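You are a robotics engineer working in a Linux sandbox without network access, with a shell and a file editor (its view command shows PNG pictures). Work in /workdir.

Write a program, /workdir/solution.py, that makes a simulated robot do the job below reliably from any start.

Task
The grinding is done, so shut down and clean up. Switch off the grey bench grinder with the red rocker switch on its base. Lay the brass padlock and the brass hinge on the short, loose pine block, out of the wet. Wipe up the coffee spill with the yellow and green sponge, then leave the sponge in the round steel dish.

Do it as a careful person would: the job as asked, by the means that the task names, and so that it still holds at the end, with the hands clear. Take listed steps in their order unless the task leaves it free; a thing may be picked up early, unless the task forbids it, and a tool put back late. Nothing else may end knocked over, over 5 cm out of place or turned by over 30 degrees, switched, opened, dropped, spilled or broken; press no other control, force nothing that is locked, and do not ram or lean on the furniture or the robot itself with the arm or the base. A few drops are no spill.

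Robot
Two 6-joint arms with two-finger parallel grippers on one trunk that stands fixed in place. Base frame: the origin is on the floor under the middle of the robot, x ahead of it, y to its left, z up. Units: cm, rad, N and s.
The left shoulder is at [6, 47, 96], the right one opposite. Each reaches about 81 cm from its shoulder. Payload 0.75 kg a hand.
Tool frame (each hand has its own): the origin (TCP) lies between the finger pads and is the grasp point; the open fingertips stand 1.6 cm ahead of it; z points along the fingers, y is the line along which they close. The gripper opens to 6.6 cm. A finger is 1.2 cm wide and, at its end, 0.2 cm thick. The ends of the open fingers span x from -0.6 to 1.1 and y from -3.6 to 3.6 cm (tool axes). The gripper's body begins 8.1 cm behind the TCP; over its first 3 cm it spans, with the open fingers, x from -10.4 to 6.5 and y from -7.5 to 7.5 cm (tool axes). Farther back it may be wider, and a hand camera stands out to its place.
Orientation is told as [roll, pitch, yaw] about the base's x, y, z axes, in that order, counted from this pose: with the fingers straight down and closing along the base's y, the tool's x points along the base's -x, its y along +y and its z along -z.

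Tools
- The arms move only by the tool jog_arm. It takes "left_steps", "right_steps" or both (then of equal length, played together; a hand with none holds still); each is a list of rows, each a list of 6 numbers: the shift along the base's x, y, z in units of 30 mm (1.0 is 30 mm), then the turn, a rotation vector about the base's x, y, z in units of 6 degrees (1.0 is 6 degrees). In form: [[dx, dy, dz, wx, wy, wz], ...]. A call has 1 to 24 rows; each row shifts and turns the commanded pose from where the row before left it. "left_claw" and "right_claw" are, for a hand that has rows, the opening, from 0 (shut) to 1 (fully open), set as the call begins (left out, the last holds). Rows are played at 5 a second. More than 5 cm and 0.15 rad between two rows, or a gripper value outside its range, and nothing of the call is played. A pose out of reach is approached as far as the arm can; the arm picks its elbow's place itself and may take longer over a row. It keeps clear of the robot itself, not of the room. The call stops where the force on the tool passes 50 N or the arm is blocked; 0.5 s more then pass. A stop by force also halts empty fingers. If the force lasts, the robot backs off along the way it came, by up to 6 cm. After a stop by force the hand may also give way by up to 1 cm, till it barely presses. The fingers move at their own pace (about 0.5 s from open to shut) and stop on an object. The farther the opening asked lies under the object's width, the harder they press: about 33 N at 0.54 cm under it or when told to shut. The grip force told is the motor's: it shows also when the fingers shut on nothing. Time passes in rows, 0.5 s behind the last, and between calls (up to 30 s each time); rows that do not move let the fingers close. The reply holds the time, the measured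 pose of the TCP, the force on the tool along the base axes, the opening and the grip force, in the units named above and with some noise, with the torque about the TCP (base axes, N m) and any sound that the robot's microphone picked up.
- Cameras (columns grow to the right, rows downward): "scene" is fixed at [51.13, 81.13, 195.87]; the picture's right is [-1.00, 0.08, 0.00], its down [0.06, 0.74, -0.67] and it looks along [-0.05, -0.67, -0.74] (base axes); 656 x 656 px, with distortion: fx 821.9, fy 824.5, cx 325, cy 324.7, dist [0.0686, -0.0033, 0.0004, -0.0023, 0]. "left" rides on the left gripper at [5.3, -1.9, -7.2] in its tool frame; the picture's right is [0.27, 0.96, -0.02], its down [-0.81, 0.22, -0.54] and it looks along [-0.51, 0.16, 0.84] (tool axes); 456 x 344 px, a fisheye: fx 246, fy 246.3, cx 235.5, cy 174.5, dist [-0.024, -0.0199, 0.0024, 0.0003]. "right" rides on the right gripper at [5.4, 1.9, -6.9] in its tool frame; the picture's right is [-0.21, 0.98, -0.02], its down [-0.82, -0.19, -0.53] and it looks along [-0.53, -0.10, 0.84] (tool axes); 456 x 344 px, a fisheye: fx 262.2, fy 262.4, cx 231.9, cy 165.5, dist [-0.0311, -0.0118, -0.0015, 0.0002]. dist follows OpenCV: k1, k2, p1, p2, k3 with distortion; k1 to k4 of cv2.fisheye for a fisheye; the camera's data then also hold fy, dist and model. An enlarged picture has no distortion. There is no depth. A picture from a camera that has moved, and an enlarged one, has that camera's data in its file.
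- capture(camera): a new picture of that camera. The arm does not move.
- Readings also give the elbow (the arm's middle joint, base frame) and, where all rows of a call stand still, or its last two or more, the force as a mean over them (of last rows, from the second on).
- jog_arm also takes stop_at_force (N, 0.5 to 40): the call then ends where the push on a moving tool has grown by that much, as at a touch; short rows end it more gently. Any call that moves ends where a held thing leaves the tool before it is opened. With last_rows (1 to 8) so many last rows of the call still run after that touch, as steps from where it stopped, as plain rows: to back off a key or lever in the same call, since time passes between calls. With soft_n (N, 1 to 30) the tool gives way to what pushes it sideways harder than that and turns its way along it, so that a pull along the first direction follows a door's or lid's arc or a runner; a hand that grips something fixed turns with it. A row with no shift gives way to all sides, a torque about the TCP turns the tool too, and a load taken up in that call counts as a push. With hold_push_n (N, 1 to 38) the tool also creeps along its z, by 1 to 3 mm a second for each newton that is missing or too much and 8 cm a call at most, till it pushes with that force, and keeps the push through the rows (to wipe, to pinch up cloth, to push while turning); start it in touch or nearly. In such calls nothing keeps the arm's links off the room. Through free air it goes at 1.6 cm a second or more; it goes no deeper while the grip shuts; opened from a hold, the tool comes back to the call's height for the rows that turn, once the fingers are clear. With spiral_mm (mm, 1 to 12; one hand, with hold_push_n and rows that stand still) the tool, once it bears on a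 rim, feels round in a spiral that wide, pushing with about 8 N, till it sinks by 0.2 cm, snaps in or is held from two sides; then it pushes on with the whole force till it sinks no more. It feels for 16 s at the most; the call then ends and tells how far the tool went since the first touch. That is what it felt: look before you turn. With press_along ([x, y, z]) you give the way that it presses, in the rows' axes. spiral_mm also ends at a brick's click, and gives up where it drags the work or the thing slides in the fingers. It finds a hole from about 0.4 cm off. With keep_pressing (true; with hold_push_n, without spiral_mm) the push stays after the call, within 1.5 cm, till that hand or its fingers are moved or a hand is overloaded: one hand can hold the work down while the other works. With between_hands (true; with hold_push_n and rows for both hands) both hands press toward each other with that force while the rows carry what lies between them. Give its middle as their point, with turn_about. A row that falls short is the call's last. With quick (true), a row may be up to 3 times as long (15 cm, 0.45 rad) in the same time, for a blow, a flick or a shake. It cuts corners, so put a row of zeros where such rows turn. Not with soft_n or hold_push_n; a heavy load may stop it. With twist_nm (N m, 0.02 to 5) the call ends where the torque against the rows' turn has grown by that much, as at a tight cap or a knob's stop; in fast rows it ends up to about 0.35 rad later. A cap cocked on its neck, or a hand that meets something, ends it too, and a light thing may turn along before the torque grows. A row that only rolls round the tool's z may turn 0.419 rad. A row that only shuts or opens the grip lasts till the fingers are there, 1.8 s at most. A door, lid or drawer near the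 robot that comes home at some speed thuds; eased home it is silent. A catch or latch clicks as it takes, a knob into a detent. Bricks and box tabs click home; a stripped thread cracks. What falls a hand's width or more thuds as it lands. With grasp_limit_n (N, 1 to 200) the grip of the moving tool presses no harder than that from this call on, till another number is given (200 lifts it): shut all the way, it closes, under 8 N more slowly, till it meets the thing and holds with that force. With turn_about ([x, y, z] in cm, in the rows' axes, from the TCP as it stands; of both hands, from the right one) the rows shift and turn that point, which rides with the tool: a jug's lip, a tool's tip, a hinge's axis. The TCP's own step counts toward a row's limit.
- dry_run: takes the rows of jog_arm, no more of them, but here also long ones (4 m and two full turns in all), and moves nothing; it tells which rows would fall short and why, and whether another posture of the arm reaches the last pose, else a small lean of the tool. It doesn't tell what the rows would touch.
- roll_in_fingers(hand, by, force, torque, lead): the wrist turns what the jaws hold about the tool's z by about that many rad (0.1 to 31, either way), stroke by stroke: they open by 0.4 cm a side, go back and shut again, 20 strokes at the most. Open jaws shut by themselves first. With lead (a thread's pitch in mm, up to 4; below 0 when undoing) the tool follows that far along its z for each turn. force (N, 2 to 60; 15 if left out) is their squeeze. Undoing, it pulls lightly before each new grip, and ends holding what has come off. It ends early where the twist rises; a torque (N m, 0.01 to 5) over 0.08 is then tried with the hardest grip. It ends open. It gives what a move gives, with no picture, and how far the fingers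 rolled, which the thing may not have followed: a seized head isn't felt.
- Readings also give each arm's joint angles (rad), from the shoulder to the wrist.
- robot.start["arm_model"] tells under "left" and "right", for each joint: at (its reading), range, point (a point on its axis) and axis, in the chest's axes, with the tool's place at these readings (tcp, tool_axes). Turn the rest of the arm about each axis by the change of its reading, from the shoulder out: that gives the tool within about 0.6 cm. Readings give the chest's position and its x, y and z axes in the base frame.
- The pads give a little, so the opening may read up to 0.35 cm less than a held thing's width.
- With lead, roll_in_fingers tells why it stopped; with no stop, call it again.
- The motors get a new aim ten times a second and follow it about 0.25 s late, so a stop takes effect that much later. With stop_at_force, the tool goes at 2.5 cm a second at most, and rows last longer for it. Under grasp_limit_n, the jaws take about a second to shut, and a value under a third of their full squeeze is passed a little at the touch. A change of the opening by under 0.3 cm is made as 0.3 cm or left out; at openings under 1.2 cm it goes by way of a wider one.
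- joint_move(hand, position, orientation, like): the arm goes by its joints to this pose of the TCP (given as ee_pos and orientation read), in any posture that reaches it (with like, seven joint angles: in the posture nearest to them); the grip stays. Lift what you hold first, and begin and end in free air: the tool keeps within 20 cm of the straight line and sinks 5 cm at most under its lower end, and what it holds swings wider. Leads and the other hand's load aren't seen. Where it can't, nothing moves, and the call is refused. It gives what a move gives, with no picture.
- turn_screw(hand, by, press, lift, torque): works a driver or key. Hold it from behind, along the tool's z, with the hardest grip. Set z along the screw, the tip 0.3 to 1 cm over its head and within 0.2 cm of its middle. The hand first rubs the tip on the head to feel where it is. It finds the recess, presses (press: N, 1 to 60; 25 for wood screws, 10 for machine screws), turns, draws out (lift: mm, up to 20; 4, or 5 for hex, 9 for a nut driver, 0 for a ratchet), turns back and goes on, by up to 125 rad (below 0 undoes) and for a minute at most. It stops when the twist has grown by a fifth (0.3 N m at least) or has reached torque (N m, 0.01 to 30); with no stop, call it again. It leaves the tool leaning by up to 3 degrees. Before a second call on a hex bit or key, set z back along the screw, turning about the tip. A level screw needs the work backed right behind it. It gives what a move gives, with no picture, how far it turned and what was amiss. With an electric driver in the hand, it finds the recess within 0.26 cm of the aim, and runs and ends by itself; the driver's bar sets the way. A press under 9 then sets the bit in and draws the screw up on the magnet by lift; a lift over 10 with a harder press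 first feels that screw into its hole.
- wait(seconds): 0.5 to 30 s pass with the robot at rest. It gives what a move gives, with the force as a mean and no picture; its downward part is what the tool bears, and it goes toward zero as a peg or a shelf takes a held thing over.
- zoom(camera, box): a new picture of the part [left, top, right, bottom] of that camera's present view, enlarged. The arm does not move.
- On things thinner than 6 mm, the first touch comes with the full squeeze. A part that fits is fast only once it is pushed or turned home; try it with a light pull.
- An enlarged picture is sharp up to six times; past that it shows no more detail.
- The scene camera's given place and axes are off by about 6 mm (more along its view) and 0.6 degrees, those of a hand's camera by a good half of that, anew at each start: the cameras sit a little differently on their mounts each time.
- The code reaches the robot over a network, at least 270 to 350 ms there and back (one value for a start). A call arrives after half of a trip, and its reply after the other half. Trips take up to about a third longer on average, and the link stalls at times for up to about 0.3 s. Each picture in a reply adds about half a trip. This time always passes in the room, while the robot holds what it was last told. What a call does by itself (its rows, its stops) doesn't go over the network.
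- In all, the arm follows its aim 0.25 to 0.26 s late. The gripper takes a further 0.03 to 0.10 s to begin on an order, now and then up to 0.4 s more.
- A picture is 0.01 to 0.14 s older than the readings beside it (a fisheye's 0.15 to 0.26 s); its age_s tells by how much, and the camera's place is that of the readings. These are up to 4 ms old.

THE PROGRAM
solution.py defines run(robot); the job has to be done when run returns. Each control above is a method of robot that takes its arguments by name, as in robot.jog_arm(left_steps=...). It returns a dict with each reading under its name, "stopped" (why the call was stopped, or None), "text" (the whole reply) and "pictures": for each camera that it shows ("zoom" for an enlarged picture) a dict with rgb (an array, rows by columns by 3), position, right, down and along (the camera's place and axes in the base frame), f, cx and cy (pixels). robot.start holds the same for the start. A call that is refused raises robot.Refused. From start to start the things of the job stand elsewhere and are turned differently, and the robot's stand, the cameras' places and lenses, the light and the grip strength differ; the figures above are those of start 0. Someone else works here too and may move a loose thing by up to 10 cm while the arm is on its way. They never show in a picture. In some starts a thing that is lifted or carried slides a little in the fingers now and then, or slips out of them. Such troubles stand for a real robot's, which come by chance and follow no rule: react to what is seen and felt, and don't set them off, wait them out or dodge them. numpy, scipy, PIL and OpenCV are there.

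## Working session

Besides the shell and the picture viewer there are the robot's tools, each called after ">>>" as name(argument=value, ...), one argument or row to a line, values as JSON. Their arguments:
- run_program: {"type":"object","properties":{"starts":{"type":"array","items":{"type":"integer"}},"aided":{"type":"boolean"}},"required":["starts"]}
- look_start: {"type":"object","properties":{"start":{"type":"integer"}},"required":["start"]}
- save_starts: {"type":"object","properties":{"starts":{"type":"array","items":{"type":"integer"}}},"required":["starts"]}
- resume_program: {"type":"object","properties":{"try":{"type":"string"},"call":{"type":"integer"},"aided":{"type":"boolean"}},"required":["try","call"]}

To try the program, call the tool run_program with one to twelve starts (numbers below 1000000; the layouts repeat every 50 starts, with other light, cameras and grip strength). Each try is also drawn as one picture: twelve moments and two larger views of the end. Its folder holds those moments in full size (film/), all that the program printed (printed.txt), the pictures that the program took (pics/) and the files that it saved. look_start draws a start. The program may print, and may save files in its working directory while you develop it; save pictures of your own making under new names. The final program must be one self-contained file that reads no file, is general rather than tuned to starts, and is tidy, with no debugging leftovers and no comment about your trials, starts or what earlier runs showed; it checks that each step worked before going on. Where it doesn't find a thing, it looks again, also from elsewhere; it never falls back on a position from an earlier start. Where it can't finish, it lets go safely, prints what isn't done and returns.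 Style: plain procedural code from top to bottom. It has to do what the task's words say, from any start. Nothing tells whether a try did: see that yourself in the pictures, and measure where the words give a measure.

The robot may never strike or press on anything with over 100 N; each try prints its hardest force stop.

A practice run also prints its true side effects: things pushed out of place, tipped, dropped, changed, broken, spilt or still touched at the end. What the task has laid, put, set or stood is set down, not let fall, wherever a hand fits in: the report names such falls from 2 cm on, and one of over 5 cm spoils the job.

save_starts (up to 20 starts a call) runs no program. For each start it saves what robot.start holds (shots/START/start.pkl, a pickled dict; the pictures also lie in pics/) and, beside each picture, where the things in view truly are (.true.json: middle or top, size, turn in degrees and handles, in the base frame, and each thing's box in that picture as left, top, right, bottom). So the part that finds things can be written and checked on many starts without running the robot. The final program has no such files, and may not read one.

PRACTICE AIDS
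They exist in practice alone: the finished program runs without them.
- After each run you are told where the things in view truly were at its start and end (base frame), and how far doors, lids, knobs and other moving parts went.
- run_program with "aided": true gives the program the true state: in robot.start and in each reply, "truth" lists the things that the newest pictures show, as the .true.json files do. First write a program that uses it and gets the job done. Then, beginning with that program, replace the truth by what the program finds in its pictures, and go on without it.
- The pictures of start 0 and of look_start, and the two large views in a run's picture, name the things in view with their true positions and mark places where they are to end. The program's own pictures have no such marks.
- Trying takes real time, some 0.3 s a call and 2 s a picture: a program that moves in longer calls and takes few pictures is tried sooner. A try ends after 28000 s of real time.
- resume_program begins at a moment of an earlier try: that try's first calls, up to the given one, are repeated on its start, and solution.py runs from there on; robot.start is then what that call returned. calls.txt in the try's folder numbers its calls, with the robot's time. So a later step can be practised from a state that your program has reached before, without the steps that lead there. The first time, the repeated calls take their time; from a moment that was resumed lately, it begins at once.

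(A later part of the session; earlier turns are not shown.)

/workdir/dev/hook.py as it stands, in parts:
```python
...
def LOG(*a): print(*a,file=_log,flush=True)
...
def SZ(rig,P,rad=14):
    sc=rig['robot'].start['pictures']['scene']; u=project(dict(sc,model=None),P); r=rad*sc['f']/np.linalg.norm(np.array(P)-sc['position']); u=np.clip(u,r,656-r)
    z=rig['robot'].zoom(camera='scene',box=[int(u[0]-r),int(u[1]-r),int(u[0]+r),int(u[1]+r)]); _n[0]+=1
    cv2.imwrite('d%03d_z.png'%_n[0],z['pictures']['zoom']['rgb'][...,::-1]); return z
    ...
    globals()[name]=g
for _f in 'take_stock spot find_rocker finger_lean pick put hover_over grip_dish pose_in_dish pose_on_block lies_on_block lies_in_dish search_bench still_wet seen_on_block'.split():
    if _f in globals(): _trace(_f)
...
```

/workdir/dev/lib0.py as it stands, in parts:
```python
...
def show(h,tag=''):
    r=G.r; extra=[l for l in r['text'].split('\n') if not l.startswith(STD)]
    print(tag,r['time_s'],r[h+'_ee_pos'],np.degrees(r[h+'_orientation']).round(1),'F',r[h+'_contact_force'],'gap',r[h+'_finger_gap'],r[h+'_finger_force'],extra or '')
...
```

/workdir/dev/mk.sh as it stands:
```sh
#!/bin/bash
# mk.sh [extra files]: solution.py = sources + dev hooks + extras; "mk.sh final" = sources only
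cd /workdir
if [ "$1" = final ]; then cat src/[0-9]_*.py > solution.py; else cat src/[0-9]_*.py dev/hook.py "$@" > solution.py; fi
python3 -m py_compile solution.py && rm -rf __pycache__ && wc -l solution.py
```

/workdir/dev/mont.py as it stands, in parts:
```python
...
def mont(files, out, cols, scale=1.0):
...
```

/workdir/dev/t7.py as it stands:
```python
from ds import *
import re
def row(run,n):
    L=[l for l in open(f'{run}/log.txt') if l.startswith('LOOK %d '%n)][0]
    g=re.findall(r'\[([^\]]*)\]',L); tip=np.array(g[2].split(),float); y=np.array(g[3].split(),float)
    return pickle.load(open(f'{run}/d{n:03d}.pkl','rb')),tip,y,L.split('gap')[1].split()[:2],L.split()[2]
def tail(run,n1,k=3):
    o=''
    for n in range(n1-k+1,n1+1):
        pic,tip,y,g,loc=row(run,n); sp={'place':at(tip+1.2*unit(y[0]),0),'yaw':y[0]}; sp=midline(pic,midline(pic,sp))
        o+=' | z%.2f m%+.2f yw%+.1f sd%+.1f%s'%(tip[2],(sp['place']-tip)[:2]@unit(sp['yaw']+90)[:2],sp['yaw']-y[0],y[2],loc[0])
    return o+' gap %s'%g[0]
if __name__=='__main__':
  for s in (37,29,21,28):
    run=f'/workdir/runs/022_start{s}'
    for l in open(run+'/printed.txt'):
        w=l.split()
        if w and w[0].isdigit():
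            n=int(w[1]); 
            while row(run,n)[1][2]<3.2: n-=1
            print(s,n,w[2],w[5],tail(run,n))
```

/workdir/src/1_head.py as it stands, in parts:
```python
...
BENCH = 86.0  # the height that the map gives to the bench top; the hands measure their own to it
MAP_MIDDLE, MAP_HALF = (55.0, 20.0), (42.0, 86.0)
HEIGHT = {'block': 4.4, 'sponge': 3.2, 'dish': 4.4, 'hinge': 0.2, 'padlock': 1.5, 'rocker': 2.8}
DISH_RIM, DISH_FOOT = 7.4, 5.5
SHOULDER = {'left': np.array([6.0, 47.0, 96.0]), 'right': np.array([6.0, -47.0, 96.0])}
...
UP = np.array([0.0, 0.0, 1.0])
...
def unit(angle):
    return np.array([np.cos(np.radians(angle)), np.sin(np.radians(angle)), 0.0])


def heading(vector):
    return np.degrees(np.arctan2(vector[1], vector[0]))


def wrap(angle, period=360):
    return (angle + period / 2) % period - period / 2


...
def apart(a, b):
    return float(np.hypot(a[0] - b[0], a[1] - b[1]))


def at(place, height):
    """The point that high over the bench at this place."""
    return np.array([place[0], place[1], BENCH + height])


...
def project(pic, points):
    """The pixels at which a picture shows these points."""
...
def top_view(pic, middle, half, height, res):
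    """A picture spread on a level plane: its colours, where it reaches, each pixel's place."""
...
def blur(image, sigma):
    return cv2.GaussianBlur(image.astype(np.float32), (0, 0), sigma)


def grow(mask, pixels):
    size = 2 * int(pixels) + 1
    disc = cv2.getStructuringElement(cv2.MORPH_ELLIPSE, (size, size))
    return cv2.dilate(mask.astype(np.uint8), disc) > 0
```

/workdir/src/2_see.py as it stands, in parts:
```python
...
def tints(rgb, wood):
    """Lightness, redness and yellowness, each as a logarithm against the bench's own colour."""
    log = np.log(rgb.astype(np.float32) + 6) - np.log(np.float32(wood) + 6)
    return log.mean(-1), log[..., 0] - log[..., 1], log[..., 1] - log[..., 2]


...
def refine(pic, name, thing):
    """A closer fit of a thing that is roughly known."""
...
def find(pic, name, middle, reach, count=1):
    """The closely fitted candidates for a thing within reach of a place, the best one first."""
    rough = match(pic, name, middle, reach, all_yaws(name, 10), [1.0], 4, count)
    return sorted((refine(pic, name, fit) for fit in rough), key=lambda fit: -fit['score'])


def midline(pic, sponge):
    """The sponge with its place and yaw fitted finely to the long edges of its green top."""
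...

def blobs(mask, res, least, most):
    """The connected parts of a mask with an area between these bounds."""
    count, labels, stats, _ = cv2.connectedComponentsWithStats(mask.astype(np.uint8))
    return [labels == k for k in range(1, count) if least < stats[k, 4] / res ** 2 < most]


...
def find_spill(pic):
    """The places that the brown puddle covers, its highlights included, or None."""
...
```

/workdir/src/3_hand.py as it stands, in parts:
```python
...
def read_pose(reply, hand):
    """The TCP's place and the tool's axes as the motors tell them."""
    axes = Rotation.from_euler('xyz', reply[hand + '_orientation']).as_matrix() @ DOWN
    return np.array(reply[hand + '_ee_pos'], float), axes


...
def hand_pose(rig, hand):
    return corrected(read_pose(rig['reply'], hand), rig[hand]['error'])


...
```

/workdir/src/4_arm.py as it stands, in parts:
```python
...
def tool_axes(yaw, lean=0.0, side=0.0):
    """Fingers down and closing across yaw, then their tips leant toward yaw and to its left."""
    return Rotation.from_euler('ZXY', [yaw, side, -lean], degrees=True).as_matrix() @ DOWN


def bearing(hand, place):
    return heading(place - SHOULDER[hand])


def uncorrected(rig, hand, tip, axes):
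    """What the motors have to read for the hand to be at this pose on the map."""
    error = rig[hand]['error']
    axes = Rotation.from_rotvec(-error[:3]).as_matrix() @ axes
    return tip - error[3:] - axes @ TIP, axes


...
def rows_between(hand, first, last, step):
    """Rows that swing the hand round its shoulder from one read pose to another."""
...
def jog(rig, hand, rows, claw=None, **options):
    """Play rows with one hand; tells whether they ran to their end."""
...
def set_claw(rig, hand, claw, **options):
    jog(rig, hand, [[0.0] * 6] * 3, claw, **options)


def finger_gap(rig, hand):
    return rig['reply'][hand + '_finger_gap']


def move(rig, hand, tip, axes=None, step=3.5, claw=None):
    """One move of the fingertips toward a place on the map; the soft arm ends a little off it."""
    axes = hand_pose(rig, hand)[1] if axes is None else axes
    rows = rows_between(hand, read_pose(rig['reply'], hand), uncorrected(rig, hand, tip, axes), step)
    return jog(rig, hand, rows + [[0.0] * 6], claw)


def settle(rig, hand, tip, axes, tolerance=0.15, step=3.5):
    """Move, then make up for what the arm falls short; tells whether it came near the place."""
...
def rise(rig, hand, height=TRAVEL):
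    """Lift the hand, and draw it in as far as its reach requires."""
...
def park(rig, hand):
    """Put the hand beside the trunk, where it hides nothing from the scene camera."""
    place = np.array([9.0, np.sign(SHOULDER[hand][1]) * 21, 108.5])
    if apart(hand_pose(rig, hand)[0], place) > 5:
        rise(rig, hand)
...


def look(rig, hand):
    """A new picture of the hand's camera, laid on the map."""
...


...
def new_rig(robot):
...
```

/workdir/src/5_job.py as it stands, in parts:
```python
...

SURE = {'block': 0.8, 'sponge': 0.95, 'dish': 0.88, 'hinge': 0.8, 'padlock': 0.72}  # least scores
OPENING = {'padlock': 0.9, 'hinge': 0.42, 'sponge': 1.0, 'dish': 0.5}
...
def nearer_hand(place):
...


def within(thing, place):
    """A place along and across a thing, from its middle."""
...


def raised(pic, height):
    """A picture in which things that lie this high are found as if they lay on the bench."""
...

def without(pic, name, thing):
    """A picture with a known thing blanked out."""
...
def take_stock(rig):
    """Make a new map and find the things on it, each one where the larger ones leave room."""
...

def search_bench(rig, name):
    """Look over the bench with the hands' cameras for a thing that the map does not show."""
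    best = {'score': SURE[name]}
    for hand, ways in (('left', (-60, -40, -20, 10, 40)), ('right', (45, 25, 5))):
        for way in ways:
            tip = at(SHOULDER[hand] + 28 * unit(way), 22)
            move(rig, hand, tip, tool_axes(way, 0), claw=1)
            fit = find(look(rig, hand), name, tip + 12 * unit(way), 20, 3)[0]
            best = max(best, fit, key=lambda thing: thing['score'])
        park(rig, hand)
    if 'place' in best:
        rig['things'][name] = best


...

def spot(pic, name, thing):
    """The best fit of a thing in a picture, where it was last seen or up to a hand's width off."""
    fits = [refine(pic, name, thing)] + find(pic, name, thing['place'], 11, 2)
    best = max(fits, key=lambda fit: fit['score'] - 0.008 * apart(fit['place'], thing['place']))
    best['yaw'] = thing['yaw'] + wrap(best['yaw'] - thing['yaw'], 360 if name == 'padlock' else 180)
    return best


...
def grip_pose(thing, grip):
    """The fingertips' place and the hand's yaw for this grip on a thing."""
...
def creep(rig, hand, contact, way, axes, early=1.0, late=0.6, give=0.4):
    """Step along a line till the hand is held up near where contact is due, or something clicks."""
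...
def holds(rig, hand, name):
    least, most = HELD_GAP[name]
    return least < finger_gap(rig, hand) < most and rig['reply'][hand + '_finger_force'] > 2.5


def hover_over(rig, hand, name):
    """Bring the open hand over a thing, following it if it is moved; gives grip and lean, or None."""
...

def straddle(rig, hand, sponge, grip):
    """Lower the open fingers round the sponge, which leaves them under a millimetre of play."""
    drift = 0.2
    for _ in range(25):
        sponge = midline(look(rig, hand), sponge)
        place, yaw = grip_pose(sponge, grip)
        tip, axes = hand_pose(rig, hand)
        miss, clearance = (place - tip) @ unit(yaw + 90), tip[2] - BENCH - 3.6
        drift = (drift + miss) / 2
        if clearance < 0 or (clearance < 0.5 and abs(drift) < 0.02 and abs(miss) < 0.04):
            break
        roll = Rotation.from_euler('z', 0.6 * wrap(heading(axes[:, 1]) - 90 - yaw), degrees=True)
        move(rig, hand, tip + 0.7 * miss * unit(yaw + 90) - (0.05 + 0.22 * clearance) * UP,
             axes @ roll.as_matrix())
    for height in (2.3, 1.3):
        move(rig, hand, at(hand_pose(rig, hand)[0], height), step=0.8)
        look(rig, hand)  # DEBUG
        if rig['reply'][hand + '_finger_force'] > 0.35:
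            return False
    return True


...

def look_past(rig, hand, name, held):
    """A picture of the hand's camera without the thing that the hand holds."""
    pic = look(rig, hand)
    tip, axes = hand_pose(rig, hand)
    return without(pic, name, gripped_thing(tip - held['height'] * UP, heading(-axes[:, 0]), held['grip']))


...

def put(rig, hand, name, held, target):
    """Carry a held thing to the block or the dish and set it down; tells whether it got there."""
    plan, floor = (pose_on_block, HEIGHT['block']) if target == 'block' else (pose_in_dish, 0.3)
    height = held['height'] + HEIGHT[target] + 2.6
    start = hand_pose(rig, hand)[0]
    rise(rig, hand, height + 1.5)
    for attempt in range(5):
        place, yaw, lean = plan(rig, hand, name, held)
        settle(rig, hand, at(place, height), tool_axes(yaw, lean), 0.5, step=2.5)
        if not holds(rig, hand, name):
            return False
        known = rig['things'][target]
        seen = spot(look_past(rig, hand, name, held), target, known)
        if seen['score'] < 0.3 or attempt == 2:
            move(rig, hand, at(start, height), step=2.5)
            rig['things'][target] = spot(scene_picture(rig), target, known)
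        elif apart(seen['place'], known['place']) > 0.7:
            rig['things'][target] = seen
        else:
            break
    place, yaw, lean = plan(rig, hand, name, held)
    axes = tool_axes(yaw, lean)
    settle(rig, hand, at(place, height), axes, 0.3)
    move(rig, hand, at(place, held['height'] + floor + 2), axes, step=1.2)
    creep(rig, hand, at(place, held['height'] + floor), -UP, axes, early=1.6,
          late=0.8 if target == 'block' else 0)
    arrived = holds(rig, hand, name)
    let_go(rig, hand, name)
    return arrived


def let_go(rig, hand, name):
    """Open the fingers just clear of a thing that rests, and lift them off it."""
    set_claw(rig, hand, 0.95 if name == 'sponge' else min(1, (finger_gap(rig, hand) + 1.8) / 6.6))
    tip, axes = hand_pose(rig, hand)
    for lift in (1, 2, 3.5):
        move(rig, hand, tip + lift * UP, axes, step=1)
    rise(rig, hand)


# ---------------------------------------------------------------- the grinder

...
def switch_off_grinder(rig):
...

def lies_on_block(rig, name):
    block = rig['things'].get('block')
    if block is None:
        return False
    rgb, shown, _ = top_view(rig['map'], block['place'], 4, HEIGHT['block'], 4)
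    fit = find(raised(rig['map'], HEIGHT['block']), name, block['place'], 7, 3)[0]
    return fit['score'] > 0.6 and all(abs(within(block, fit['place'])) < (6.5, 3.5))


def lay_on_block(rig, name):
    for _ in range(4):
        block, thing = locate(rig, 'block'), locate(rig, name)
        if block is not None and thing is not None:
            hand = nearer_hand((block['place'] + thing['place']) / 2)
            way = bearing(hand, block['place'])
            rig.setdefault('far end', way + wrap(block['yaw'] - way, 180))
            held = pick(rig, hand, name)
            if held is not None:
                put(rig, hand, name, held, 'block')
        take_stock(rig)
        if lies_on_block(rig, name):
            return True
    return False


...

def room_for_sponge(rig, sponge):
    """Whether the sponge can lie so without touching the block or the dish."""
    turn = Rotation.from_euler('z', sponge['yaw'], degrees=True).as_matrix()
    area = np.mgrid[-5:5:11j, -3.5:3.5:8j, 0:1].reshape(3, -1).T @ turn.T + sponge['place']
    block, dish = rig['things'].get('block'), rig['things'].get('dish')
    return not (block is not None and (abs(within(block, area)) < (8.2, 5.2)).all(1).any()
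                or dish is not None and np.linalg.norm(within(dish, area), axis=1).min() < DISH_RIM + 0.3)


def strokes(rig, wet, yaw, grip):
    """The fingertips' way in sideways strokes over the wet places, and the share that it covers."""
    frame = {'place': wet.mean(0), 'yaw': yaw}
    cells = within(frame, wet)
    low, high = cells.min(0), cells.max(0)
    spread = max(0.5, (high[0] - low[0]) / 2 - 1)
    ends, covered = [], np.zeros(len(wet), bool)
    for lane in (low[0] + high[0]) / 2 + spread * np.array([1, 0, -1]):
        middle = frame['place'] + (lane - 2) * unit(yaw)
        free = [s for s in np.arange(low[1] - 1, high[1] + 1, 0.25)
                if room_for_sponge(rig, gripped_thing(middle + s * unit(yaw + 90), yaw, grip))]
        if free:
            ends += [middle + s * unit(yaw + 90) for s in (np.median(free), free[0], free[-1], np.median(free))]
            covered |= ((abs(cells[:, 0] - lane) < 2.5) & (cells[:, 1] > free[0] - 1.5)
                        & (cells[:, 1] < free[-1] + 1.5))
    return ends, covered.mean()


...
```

View /workdir/dev/m1.png

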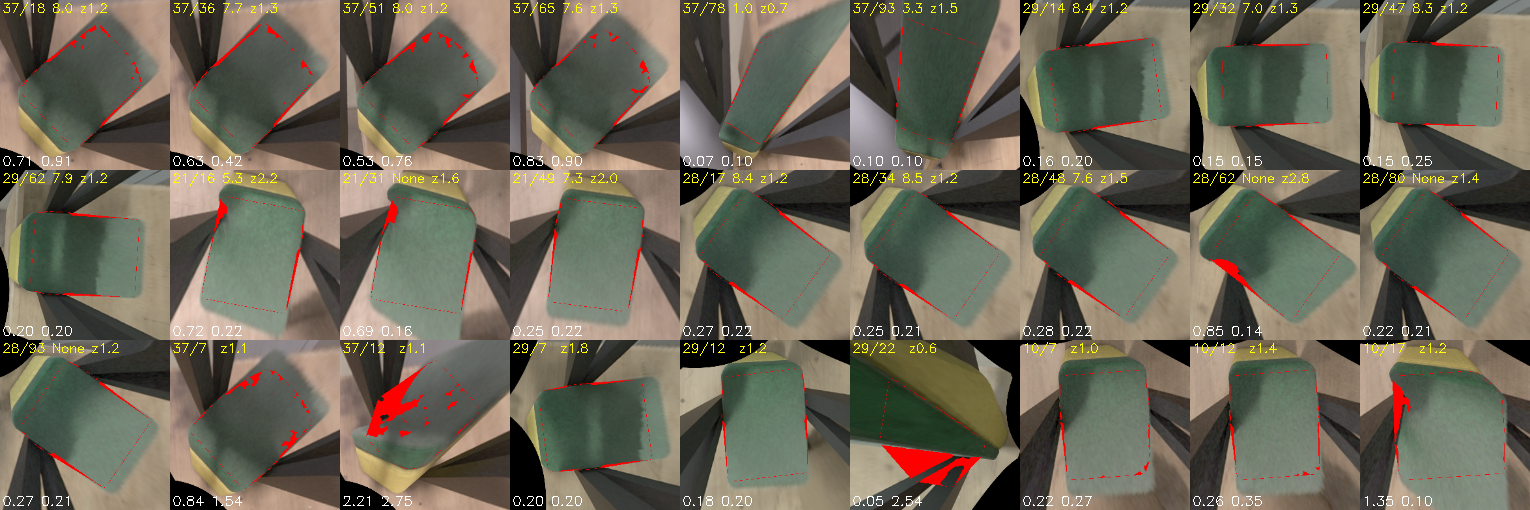

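```bash
cd /workdir/dev && cat > t8.py <<'E'
from t7 import *
ims=[]
def dents(pic, tip, yaw, show=None):
    along, across = np.mgrid[-2.7:2:0.05, -4.5:4.5:0.05]
    places = at(tip, 3.05) + along[..., None] * unit(yaw) + across[..., None] * unit(yaw + 90)
    rgb = cv2.remap(pic['rgb'], project(pic, places).astype(np.float32), None, cv2.INTER_LINEAR)
    red = tints(blur(rgb, 1.5), pic['wood'])[1]
    green = red < 0.65 * np.percentile(red[abs(across) < 2.5], 80)
    green = grow(~grow(~green, 3), 3)
    out=[]
    for side in (1,-1):
        edge = 0.05 * (green & (side * across > 0)).sum(1)
        out.append(np.max(np.linspace(edge[:8].max(), edge[-8:].max(), len(edge))[10:] - edge[10:]))
    im=(255*(rgb[...,::-1]/255)**.6).astype(np.uint8); im[grow(green,1)&~green]=(0,0,255); show.append(np.pad(im,((16,16),(0,0),(0,0))))
    return out
def one(run,n,tag,off=1.2):
    pic,tip,y,g,loc=row(run,n); d=dents(pic,tip,y[0],ims)
    cv2.putText(ims[-1],f'{run[-2:]}/{n} {tag} z{tip[2]:.1f}',(2,12),0,.42,(0,255,255),1); cv2.putText(ims[-1],'%.2f %.2f'%tuple(d[::-1]),(2,123),0,.45,(255,255,255),1)
for s in (37,29,21,28):
    run=f'/workdir/runs/022_start{s}'
    for l in open(run+'/printed.txt'):
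        w=l.split()
        if w and w[0].isdigit(): one(run,int(w[1]),w[5])
for s,ns in ((37,(7,12)),(29,(7,12,22)),(10,(7,12,17))):
    for n in ns: one(f'/workdir/runs/018_start{s}',n,'',0)
mont(ims,'/workdir/dev/m1.png',9)
E
python3 t8.py
```

```text
(no output)
```

View /workdir/dev/m1.png

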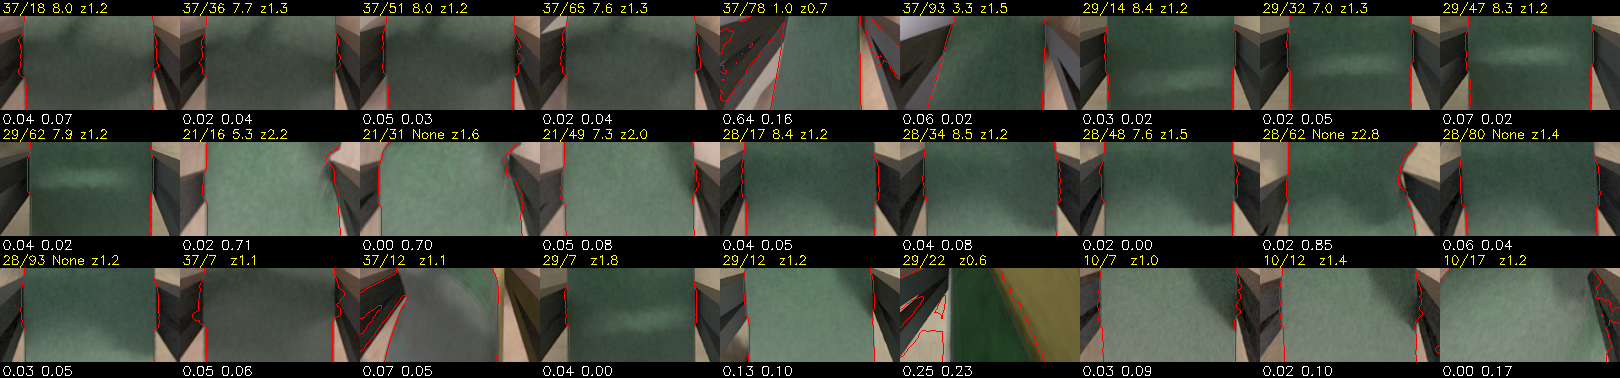

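```bash
cd /workdir && python3 - <<'E'
p='src/2_see.py'; s=open(p).read()
s=s.replace('''def blobs(''','''def dented_side(pic, tip, yaw):
    """1 or -1 where the left or the right finger dents the edge of the sponge's top, else 0."""
    along, across = np.mgrid[-2.7:2:0.05, -4.5:4.5:0.05]
    places = at(tip, 3.05) + along[..., None] * unit(yaw) + across[..., None] * unit(yaw + 90)
    rgb = cv2.remap(pic['rgb'], project(pic, places).astype(np.float32), None, cv2.INTER_LINEAR)
    red = tints(blur(rgb, 1.5), pic['wood'])[1]
    green = grow(~grow(red > 0.65 * np.percentile(red[abs(across) < 2.5], 80), 3), 3)
    depths = {0: 0.45}
    for side in (1, -1):
        edge = 0.05 * (green & (side * across > 0)).sum(1)
        depths[side] = np.max(np.linspace(edge[:8].max(), edge[-8:].max(), len(edge))[10:] - edge[10:])
    return max(depths, key=depths.get)


def blobs(''')
s=s.rstrip('\n')+'''


def still_wet(pic, spill):
    """The places in and round the former spill that are browner than the bench about them."""
    res, half = 4, 14
    rgb, shown, places = top_view(pic, spill.mean(0), half, 0, res)
    former = np.zeros(shown.shape, bool)
    columns, rows = np.clip(np.rint((spill - places[0, 0])[:, :2] * res), 0, 2 * half * res).astype(int).T
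    former[rows, columns] = True
    light, red, _ = (blur(t, 1) for t in tints(rgb, pic['wood']))
    around = shown & grow(former, 4 * res) & ~grow(former, 2 * res)
    brown = (red > np.median(red[around]) + 0.1) & (light < np.median(light[around]) - 0.08)
    return places[grow(former, 1.5 * res) & shown & brown]


'''
open(p,'w').write(s)

p='src/4_arm.py'; s=open(p).read()
s=s.replace('''    rows = rows_between(hand, read_pose(rig['reply'], hand), uncorrected(rig, hand, tip, axes), step)
    return jog(rig, hand, rows + [[0.0] * 6], claw)
''','''    goal = uncorrected(rig, hand, tip, axes)
    for _ in range(4):
        rows = rows_between(hand, read_pose(rig['reply'], hand), goal, step)
        if jog(rig, hand, rows + [[0.0] * 6], claw):
            return True
        # A soft thing that shifts in the grip is told as having left it while the fingers still press.
        if 'left the tool' not in rig['reply']['text'] or finger_force(rig, hand) < 1.5:
            break
    return False
''')
s=s.replace('''def move(''','''def finger_force(rig, hand):
    return rig['reply'][hand + '_finger_force']


def move(''')
open(p,'w').write(s)

p='src/5_job.py'; s=open(p).read()
def swap(a,b,new):
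    global s
    i=s.index(a); j=s.index(b,i) if b else len(s); s=s[:i]+new+s[j:]
swap('def search_bench','def spot','''def search_bench(rig):
    """Pictures of the whole bench from the hands' cameras."""
    pictures = []
    for hand, ways in (('left', (-60, -40, -20, 10, 40)), ('right', (45, 25, 5))):
        rise(rig, hand)
        for way in ways:
            tip = at(SHOULDER[hand] + 28 * unit(way), 22)
            move(rig, hand, tip, tool_axes(way, 0), claw=1)
            pictures.append(dict(look(rig, hand), middle=tip + 14 * unit(way)))
        park(rig, hand)
    return pictures


def locate(rig, name):
    """A thing as the map shows it, or else as the hands' cameras find it, or None."""
    if name not in rig['things']:
        fits = [find(pic, name, pic['middle'], 22, 3)[0] for pic in search_bench(rig)]
        best = max(fits, key=lambda fit: fit['score'])
        if best['score'] > SURE[name]:
            rig['things'][name] = best
    return rig['things'].get(name)


''')
s=s.replace("rig['reply'][hand + '_finger_force'] > 2.5","finger_force(rig, hand) > 1.5")
swap('def straddle','def look_past','''def centre_on_sponge(rig, hand, sponge, grip, bias):
    """Sink to just over the sponge, steering by the camera to keep it between the fingers."""
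    drift = 0.2
    for _ in range(25):
        sponge = midline(look(rig, hand), sponge)
        place, yaw = grip_pose(sponge, grip)
        tip, axes = hand_pose(rig, hand)
        miss, clearance = (place - tip) @ unit(yaw + 90) + bias, tip[2] - BENCH - 3.6
        drift = (drift + miss) / 2
        if clearance < 0 or (clearance < 0.5 and abs(drift) < 0.02 and abs(miss) < 0.04):
            break
        step = np.clip(0.8 * miss, -0.3, 0.3) * unit(yaw + 90) - (0.05 + 0.2 * clearance) * UP
        roll = np.clip(0.6 * wrap(heading(axes[:, 1]) - 90 - yaw), -3, 3)
        move(rig, hand, tip + step, axes @ Rotation.from_euler('z', roll, degrees=True).as_matrix())
    return sponge


def grip_sponge(rig, hand, grip, lean):
    """Take the sponge across its width, which leaves the open fingers under a millimetre of play."""
    sponge, bias = rig['things']['sponge'], BIAS[0]
    for _ in range(6):
        place, yaw = grip_pose(sponge, grip)
        settle(rig, hand, at(place, 7), tool_axes(yaw, lean), 0.4, step=1.5)
        seen = spot(look(rig, hand), 'sponge', sponge)
        if seen['score'] > SURE['sponge'] - 0.1:
            if apart(seen['place'], sponge['place']) > 3:
                return False
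            sponge = seen
            place, yaw = grip_pose(sponge, grip)
            settle(rig, hand, at(place, 6.6), tool_axes(yaw, lean), 0.4)
        sponge = centre_on_sponge(rig, hand, sponge, grip, bias)
        for height in (2.5, 1.9, 1.3, 1.3):
            move(rig, hand, at(hand_pose(rig, hand)[0], height), step=0.8)
            side = dented_side(look(rig, hand), hand_pose(rig, hand)[0], yaw)
            if side:
                break
        if not side:
            set_claw(rig, hand, 0.55)
            if finger_force(rig, hand) > 5:
                return True
            set_claw(rig, hand, 1)
        # A finger that bears on the edge leaves it inward: drawn outward it would roll the sponge over.
        tip = hand_pose(rig, hand)[0] - 0.8 * side * unit(yaw + 90)
        for lift in (0, 1, 2, 3):
            move(rig, hand, tip + lift * UP, step=0.8)
        bias += 0.05 * side
    return False


def grip_brass(rig, hand, name, grip, lean):
    """Shut the fingers on the padlock's body or on the hinge's knuckle."""
    thing = rig['things'][name]
    place, yaw = grip_pose(thing, grip)
    axes = tool_axes(yaw, lean)
    set_claw(rig, hand, OPENING[name])
    settle(rig, hand, at(place, max(HEIGHT[name] + 1, 2)), axes, 0.2, step=1.5)
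    seen = refine(look(rig, hand), name, thing)
    if seen['score'] < 0.7 * thing['score']:
        return False
    floor = 0.55 * abs(np.sin(np.radians(lean))) + (HEIGHT[name] if name == 'hinge' else 0)
    creep(rig, hand, at(grip_pose(seen, grip)[0], floor), -UP, axes, late=0.6 if name == 'hinge' else -0.3)
    set_claw(rig, hand, 0)
    if holds(rig, hand, name):
        return True
    set_claw(rig, hand, max(OPENING[name], min(1, (finger_gap(rig, hand) + 1.8) / 6.6)))
    return False


def pick(rig, hand, name):
    """Grip a thing on the bench; gives how it lies in the hand and where it was taken, or None."""
    chosen = hover_over(rig, hand, name)
    if chosen is None:
        return None
    if not (grip_sponge(rig, hand, *chosen) if name == 'sponge' else grip_brass(rig, hand, name, *chosen)):
        return None
    tip, axes = hand_pose(rig, hand)
    return {'grip': chosen[0], 'lean': chosen[1], 'size': rig['things'][name]['size'],
            'height': tip[2] - BENCH, 'home': (tip, axes)}


''')
swap('def put(','# ---------------------------------------------------------------- the grinder','''def put(rig, hand, name, held, target):
    """Carry a held thing to the block or the dish and set it down, or back if that is not found."""
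    plan, floor = (pose_on_block, HEIGHT['block']) if target == 'block' else (pose_in_dish, 0.3)
    height = held['height'] + HEIGHT[target] + 2.2
    rise(rig, hand, height + 1.5)
    for _ in range(5):
        place, yaw, lean = plan(rig, hand, name, held)
        settle(rig, hand, at(place, height), tool_axes(yaw, lean), 0.5, step=2.5)
        if not holds(rig, hand, name):
            return
        known = rig['things'][target]
        seen = spot(look_past(rig, hand, name, held), target, known)
        if seen['score'] < 0.5:
            seen = max(seen, spot(scene_picture(rig), target, known), key=lambda fit: fit['score'])
        if seen['score'] > 0.4:
            rig['things'][target] = seen
            if apart(seen['place'], known['place']) < 0.8:
                place, yaw, lean = plan(rig, hand, name, held)
                return set_down(rig, hand, name, at(place, held['height'] + floor), tool_axes(yaw, lean))
        else:
            move(rig, hand, at(held['home'][0], height), held['home'][1], step=2.5)
            seen = find(scene_picture(rig), target, MAP_MIDDLE, MAP_HALF, 4)[0]
            if seen['score'] < SURE[target]:
                break
            rig['things'][target] = seen
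    set_down(rig, hand, name, *held['home'])


def set_down(rig, hand, name, tip, axes):
    """Lower a held thing till it rests, then open the fingers and take them off it."""
    settle(rig, hand, at(tip, hand_pose(rig, hand)[0][2] - BENCH), axes, 0.3, step=2.5)
    move(rig, hand, tip + 1.8 * UP, axes, step=1.2)
    creep(rig, hand, tip, -UP, axes, early=1.4, late=0.1 if name == 'sponge' else 0.8)
    let_go(rig, hand, name)


def let_go(rig, hand, name):
    """Open the fingers just clear of a thing that rests, and lift them off it."""
    tip, axes = hand_pose(rig, hand)
    if name == 'sponge':
        # It may cling to the fingertips, so they leave low over the dish's rim, which keeps it back.
        set_claw(rig, hand, 1)
        way = [at(tip + back * unit(heading(axes[:, 0])), height) for back, height in
               ((1, 2.8), (2.2, 3.8), (-0.5, 4.3), (2.2, 4.9), (2.4, 5.7), (2.6, 5.7), (10, 5.9))]
    else:
        set_claw(rig, hand, min(1, (finger_gap(rig, hand) + 1.8) / 6.6))
        way = [tip + lift * UP for lift in (1, 2, 3.5)]
    for place in way:
        move(rig, hand, place, axes, step=1)
    rise(rig, hand)


''')
swap('def lies_on_block','def lay_on_block','''def lies_on_block(rig, name):
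    block = rig['things'].get('block')
    if block is None:
        return False
    fit = find(raised(rig['map'], HEIGHT['block']), name, block['place'], 7, 3)[0]
    return fit['score'] > 0.6 and all(abs(within(block, fit['place'])) < (6.5, 3.5))


''')
swap('def room_for_sponge','def strokes','''def room_for_sponge(rig, sponge):
    """Whether the sponge can lie so without pushing the block or the dish."""
    turn = Rotation.from_euler('z', sponge['yaw'], degrees=True).as_matrix()
    area = np.mgrid[-4.7:4.7:20j, -3.1:3.1:14j, 0:1].reshape(3, -1).T @ turn.T + sponge['place']
    block, dish = rig['things'].get('block'), rig['things'].get('dish')
    return not (block is not None and (abs(within(block, area)) < (7.6, 4.6)).all(1).any()
                or dish is not None and np.linalg.norm(within(dish, area), axis=1).min() < DISH_RIM + 0.5)


''')
swap('def strokes',None,'''def strokes(rig, wet, yaw):
    """The sponge's way in sideways strokes over the wet places, and the share that it covers."""
    frame = {'place': wet.mean(0), 'yaw': yaw}
    cells = within(frame, wet)
    low, high = cells.min(0), cells.max(0)
    spread = max(1, (high[0] - low[0]) / 2 - 2)
    ends, covered = [], np.zeros(len(wet), bool)
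    for lane in (low[0] + high[0]) / 2 + spread * np.array([1, 0, -1]):
        middle = frame['place'] + lane * unit(yaw)
        free = [s for s in np.arange(low[1] - 1.5, high[1] + 1.5, 0.25)
                if room_for_sponge(rig, {'place': middle + s * unit(yaw + 90), 'yaw': yaw})]
        if free:
            free = max(np.split(free, np.flatnonzero(np.diff(free) > 0.3) + 1), key=len)
            ends += [middle + s * unit(yaw + 90) for s in (free.mean(), free[0], free[-1], free.mean())]
            covered |= ((abs(cells[:, 0] - lane) < 4) & (cells[:, 1] > free[0] - 2)
                        & (cells[:, 1] < free[-1] + 2))
    return ends, covered.mean()


def wipe(rig, hand, held, wet, press):
    """Press the held sponge on the bench and rub it over the wet places."""
    way = bearing(hand, wet.mean(0))
    yaw = max(way + np.arange(-90, 91, 15), key=lambda y: strokes(rig, wet, y)[1] - abs(y - way) / 5000)
    ends = [end - abs(held['grip'][0]) * unit(yaw) for end in strokes(rig, wet, yaw)[0]]
    axes, height = tool_axes(yaw, held['lean']), max(0.8, held['height'] - press)
    if not ends:
        return
    rise(rig, hand, held['height'] + 7.5)
    settle(rig, hand, at(ends[1], held['height'] + 6), axes, 0.5, step=2.5)
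    look(rig, hand)
    for lift in (3, 1.5, 0.6, 0):
        move(rig, hand, at(ends[1], height + lift), axes, step=1.5)
    for first, last in zip(ends[1:], ends[2:]):
        for place in np.linspace(first, last, 2 + int(apart(first, last) / 5))[1:]:
            if holds(rig, hand, 'sponge'):
                move(rig, hand, at(place, height), axes, step=1.2)
    rise(rig, hand, held['height'] + 7.5)


def spill_left(rig, pic):
    """What a picture of the scene shows to be left of the spill, or None where it is gone."""
    for name in ('block', 'dish'):
        if name in rig['things']:
            pic = without(pic, name, rig['things'][name])
    wet = still_wet(pic, rig['spill'])
    return wet if len(wet) > 8 else None


def lies_in_dish(rig):
    sponge, dish = rig['things'].get('sponge'), rig['things'].get('dish')
    return sponge is not None and dish is not None and apart(sponge['place'], dish['place']) < 3.5


def wipe_spill(rig):
    """Wipe till the bench is seen to be dry, then set the sponge in the dish."""
    rig['spill'] = wet = find_spill(rig['map'])
    if wet is None:
        found = [spill for spill in map(find_spill, search_bench(rig)) if spill is not None]
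        if not found:
            return False
        rig['spill'] = wet = max(found, key=len)
    away = unit(heading(wet.mean(0) - rig['map']['position']))
    for _ in range(4):
        if locate(rig, 'sponge') is not None and locate(rig, 'dish') is not None:
            hand = nearer_hand(rig['things']['dish']['place'])
            held = pick(rig, hand, 'sponge')
            for press in (0.35, 0.5, 0.65, 0.8):
                if held is not None and wet is not None and holds(rig, hand, 'sponge'):
                    wipe(rig, hand, held, wet, press)
                    move(rig, hand, at(rig['spill'].mean(0) + 13 * away, held['height'] + 6.5), step=2.5)
                    wet = spill_left(rig, scene_picture(rig))
            if held is not None and holds(rig, hand, 'sponge'):
                put(rig, hand, 'sponge', held, 'dish')
        take_stock(rig)
        if lies_in_dish(rig):
            break
    return spill_left(rig, rig['map']) is None


# ---------------------------------------------------------------- the job

def run(robot):
    rig = new_rig(robot)
    steps = ['switch off the grinder', 'lay the padlock on the block', 'lay the hinge on the block',
             'wipe up the spill', 'leave the sponge in the dish']
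    done = 0
    try:
        take_stock(rig)
        done += switch_off_grinder(rig)
        done += done == 1 and lay_on_block(rig, 'padlock')
        done += done == 2 and lay_on_block(rig, 'hinge')
        done += done == 3 and wipe_spill(rig)
        done += done == 4 and lies_in_dish(rig)
    except robot.Refused as refusal:
        print('The robot refused a call:', refusal)
    print('Not done: ' + ', '.join(steps[done:]) if steps[done:] else 'All done.')
''')
s=s.replace("SURE = {","BIAS = [0.0]  # DEBUG\nSURE = {")
open(p,'w').write(s)
p='dev/hook.py'; s=open(p).read()
s=s.replace("search_bench still_wet seen_on_block","search_bench still_wet dented_side grip_sponge")
s+='''_sp=scene_picture
def scene_picture(rig):
    import sys
    m=_sp(rig)
    if sys._getframe(1).f_code.co_name!='survey': _n[0]+=1; LOG('SCENE',_n[0]); pickle.dump(m,open('map%03d.pkl'%_n[0],'wb'))
    return m
_ds=dented_side
def dented_side(*a):
    r=_ds(*a)
    if r: print('dent',r,'look',_n[0],'z%.1f'%(a[1][2]-BENCH))
    return r
_lg=let_go
def let_go(rig,hand,name):
    p=hand_pose(rig,hand)[0]; _lg(rig,hand,name); SZ(rig,p,11)
_lob=lies_on_block
def lies_on_block(rig,name):
    b=rig['things'].get('block')
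    if b: LOG('ONBLOCK',name,[(round(f['score'],2),within(b,f['place']).round(1)) for f in find(raised(rig['map'],4.4),name,b['place'],7,3)])
    return _lob(rig,name)
_sw=still_wet
def still_wet(*a):
    r=_sw(*a); print('wet',len(r),end='; '); return r
'''
open(p,'w').write(s)
E
cat > dev/x4.py <<'E'
def run(robot):
    rig=new_rig(robot); take_stock(rig); BIAS[0]=B0*(1 if int(rig['things']['sponge']['place'][0])%2 else -1); print('bias',BIAS)
    print(wipe_spill(rig),lies_in_dish(rig)); SZ(rig,rig['spill'].mean(0),9); SZ(rig,at(rig['things']['dish']['place'],2),10)
B0=.15
E
dev/mk.sh dev/x4.py
```

```text
1268 solution.py
```

>>> run_program(
  starts=[19,21,4,39],
  aided=true,
)

```text
start 19: the program ran to its end; ended at 289 s after 214 calls; force stops 0; side effects: none; picture: runs/023_start19/film.png
truly, at the start (base frame, cm): bench grinder switch middle [81.6, -25.6, 87.9], turned to 7.0 degrees (shut -7.0, open 7.0); padlock middle [37.7, 19.9, 85.8], turned 29.0 degrees; pine block middle [32.2, 9.4, 87.3], turned 124.0 degrees; hinge middle [38.3, 30.4, 85.4], turned 53.0 degrees; sponge middle [36.7, -29.4, 86.7]; steel parts dish middle [71.2, -17.1, 87.3], turned -30.0 degrees; sanding block middle [58.6, 10.2, 86.6], turned 2.0 degrees; thick screw middle [46.6, 40.0, 85.4], turned -118.0 degrees; driver chuck middle [58.2, 39.5, 104.1], turned to 0.0 degrees (shut 0.0, open 360.0); bench charger plug middle [61.9, 4.8, 85.8], turned -96.0 degrees; steel plate middle [37.2, 45.9, 85.5], turned -130.0 degrees; bench battery charger middle [61.9, 21.8, 87.6], turned -80.0 degrees
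truly, at the end (base frame, cm): bench grinder switch middle [81.6, -25.6, 87.9], turned to 7.0 degrees (shut -7.0, open 7.0); padlock middle [37.7, 19.9, 85.8], turned 29.0 degrees; pine block middle [32.2, 9.4, 87.3], turned 124.0 degrees; hinge middle [38.3, 30.4, 85.4], turned 53.0 degrees; sponge middle [67.3, -19.5, 87.1]; steel parts dish middle [67.6, -19.5, 87.3], turned -19.0 degrees
truly, parts that move: bench grinder switch turns from -7 (shut) to 7 (open) degrees: 7 at the start, 7 to 7 on the way, 7 at the end; driver chuck turns from 0 (shut) to 360 (open) degrees: 0 at the start, 0 to 0 on the way, 0 at the end; bench grinder wheels turns from 0 (shut) to 180 (open) degrees: 3.23284e+06 at the start, 3.23284e+06 to 4.78268e+06 on the way, 4.78268e+06 at the end
bias [0.15]
dent -1 look 16 z2.5
dent -1 look 32 z2.6
dent -1 look 48 z2.0
wet 0; wet 0; True True

start 21: the program ran to its end; ended at 273 s after 188 calls; force stops 0; side effects: none; picture: runs/023_start21/film.png
truly, at the start (base frame, cm): bench grinder switch middle [81.3, -31.4, 88.4], turned to 7.0 degrees (shut -7.0, open 7.0); padlock middle [41.9, 20.6, 86.3], turned -162.0 degrees; pine block middle [40.7, 0.2, 87.8], turned -77.0 degrees; hinge middle [33.4, 12.0, 85.9], turned -110.0 degrees; sponge middle [56.2, -31.8, 87.2]; steel parts dish middle [64.0, -15.2, 87.8], turned 170.0 degrees; sanding block middle [57.9, 4.2, 87.1], turned 2.0 degrees; thick screw middle [51.0, 26.2, 85.9], turned 41.0 degrees; bench battery charger middle [61.1, 15.8, 88.1], turned -80.0 degrees; thick screw middle [57.0, 26.1, 85.9], turned 41.0 degrees; bench charger plug middle [60.5, -3.7, 86.3], turned -88.0 degrees; driver chuck middle [60.6, 29.9, 104.6], turned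 to 0.0 degrees (shut 0.0, open 360.0); thick screw middle [51.3, 37.3, 85.9], turned -35.0 degrees; driver trigger middle [67.4, 28.9, 100.2], slid to -0.0 (shut 0.0, open 0.7); cordless driver middle [69.6, 28.6, 98.5], turned 82.0 degrees; steel plate middle [34.1, 46.1, 86.0], turned -58.0 degrees
truly, at the end (base frame, cm): bench grinder switch middle [81.3, -31.4, 88.4], turned to 7.0 degrees (shut -7.0, open 7.0); padlock middle [41.9, 20.6, 86.3], turned -162.0 degrees; pine block middle [40.7, 0.2, 87.8], turned -77.0 degrees; hinge middle [33.4, 12.0, 85.9], turned -110.0 degrees; sponge middle [63.1, -15.5, 87.6]; steel parts dish middle [62.9, -15.6, 87.8], turned 171.0 degrees; steel plate middle [34.1, 46.1, 86.0], turned -58.0 degrees
truly, parts that move: bench grinder switch turns from -7 (shut) to 7 (open) degrees: 7 at the start, 7 to 7 on the way, 7 at the end; driver chuck turns from 0 (shut) to 360 (open) degrees: 0 at the start, 0 to 0 on the way, 0 at the end; driver trigger slides from 0 (shut) to 7 (open) mm: -0 at the start, -0 to -0 on the way, -0 at the end; bench grinder wheels turns from 0 (shut) to 180 (open) degrees: 510958 at the start, 510958 to 4.50368e+06 on the way, 4.50368e+06 at the end
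bias [-0.15]
dent 1 look 24 z2.8
dent 1 look 39 z2.1
STOP in grip_sponge t162 r [ 58.71 -32.8    1.18] r54.6 ylS [107.4  20.   -0.2] W55.7 F [18.  2.  4.] gap 3.57 8.1 ['stopped in row 1 (right hand): the held thing left the tool; the commanded pose is now the measured one']
wet 0; wet 0; True True

start 4: the program ran to its end; ended at 321 s after 237 calls; force stops 0; side effects: dish was pushed out of place; picture: runs/023_start4/film.png
truly, at the start (base frame, cm): bench grinder switch middle [84.5, -35.6, 88.8], turned to 7.0 degrees (shut -7.0, open 7.0); padlock middle [41.8, 12.1, 86.8], turned 87.0 degrees; pine block middle [49.3, -0.7, 88.2], turned -95.0 degrees; hinge middle [47.1, 27.8, 86.4], turned -164.0 degrees; sponge middle [49.5, -35.8, 87.7]; steel parts dish middle [70.7, -27.2, 88.3], turned -152.0 degrees; thick screw middle [58.2, 24.9, 86.4], turned 47.0 degrees; sanding block middle [65.5, 2.7, 87.5], turned -3.0 degrees
truly, at the end (base frame, cm): bench grinder switch middle [84.5, -35.6, 88.8], turned to 7.0 degrees (shut -7.0, open 7.0); padlock middle [41.8, 12.1, 86.8], turned 87.0 degrees; pine block middle [49.3, -0.7, 88.2], turned -95.0 degrees; hinge middle [47.1, 27.8, 86.4], turned -164.0 degrees; sponge middle [61.2, -30.9, 88.1]; steel parts dish middle [61.4, -30.9, 88.3], turned -167.0 degrees
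truly, parts that move: bench grinder switch turns from -7 (shut) to 7 (open) degrees: 7 at the start, 7 to 7 on the way, 7 at the end; bench grinder wheels turns from 0 (shut) to 180 (open) degrees: 530515 at the start, 530515 to 5.349e+06 on the way, 5.349e+06 at the end
bias [0.15]
dent -1 look 23 z1.3
STOP in grip_sponge t112 r [ 48.38 -36.91   1.24] r43.6 ylS [98.2 19.6 -3.2] W44.4 F [-1. -1.  0.] gap 3.72 7.9 ['stopped in row 3 (right hand): the held thing left the tool; the commanded pose is now the measured one']
wet 0; STOP in grip_sponge t259 r [ 48.52 -22.92   1.26] r48.9 ylS [77.9 19.8 -1.2] W45.6 F [ 0. -1.  2.] gap 3.84 7.2 ['stopped in row 3 (right hand): the held thing left the tool; the commanded pose is now the measured one']
STOP in rise t260 r [ 48.26 -23.08   1.41] r48.6 ylS [77.8 19.  -0.3] W45.8 F [ 1. -0.  0.] gap 3.72 8.8 ['stopped in row 1 (right hand): the held thing left the tool; the commanded pose is now the measured one']
wet 0; True True

start 39: the program ran to its end; ended at 209 s after 143 calls; force stops 0; side effects: sponge was dropped, not set down; picture: runs/023_start39/film.png
truly, at the start (base frame, cm): bench grinder switch middle [83.1, 22.4, 88.5], turned to 7.0 degrees (shut -7.0, open 7.0); padlock middle [46.9, 64.9, 86.5], turned -23.0 degrees; pine block middle [31.6, 49.8, 87.9], turned -121.0 degrees; hinge middle [43.4, 55.6, 86.0], turned 25.0 degrees; sponge middle [43.4, 13.6, 87.3]; steel parts dish middle [62.0, 36.5, 87.9], turned -6.0 degrees; sanding block middle [55.3, 54.9, 87.2], turned 20.0 degrees; bench charger plug middle [64.2, 46.5, 86.4], turned -86.0 degrees; bench battery charger middle [59.4, 68.0, 88.2], turned -75.0 degrees
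truly, at the end (base frame, cm): bench grinder switch middle [83.1, 22.4, 88.5], turned to 7.0 degrees (shut -7.0, open 7.0); padlock middle [46.9, 64.9, 86.5], turned -23.0 degrees; pine block middle [31.6, 49.8, 87.9], turned -121.0 degrees; hinge middle [43.4, 55.6, 86.0], turned 25.0 degrees; sponge middle [61.5, 36.6, 87.7]; steel parts dish middle [61.7, 36.7, 87.9], turned -5.0 degrees
truly, parts that move: bench grinder switch turns from -7 (shut) to 7 (open) degrees: 7 at the start, 7 to 7 on the way, 7 at the end; bench grinder wheels turns from 0 (shut) to 180 (open) degrees: 2.75879e+06 at the start, 2.75879e+06 to 3.42039e+06 on the way, 3.42039e+06 at the end
bias [-0.15]
dent 1 look 15 z2.6
wet 0; wet 0; True True
```

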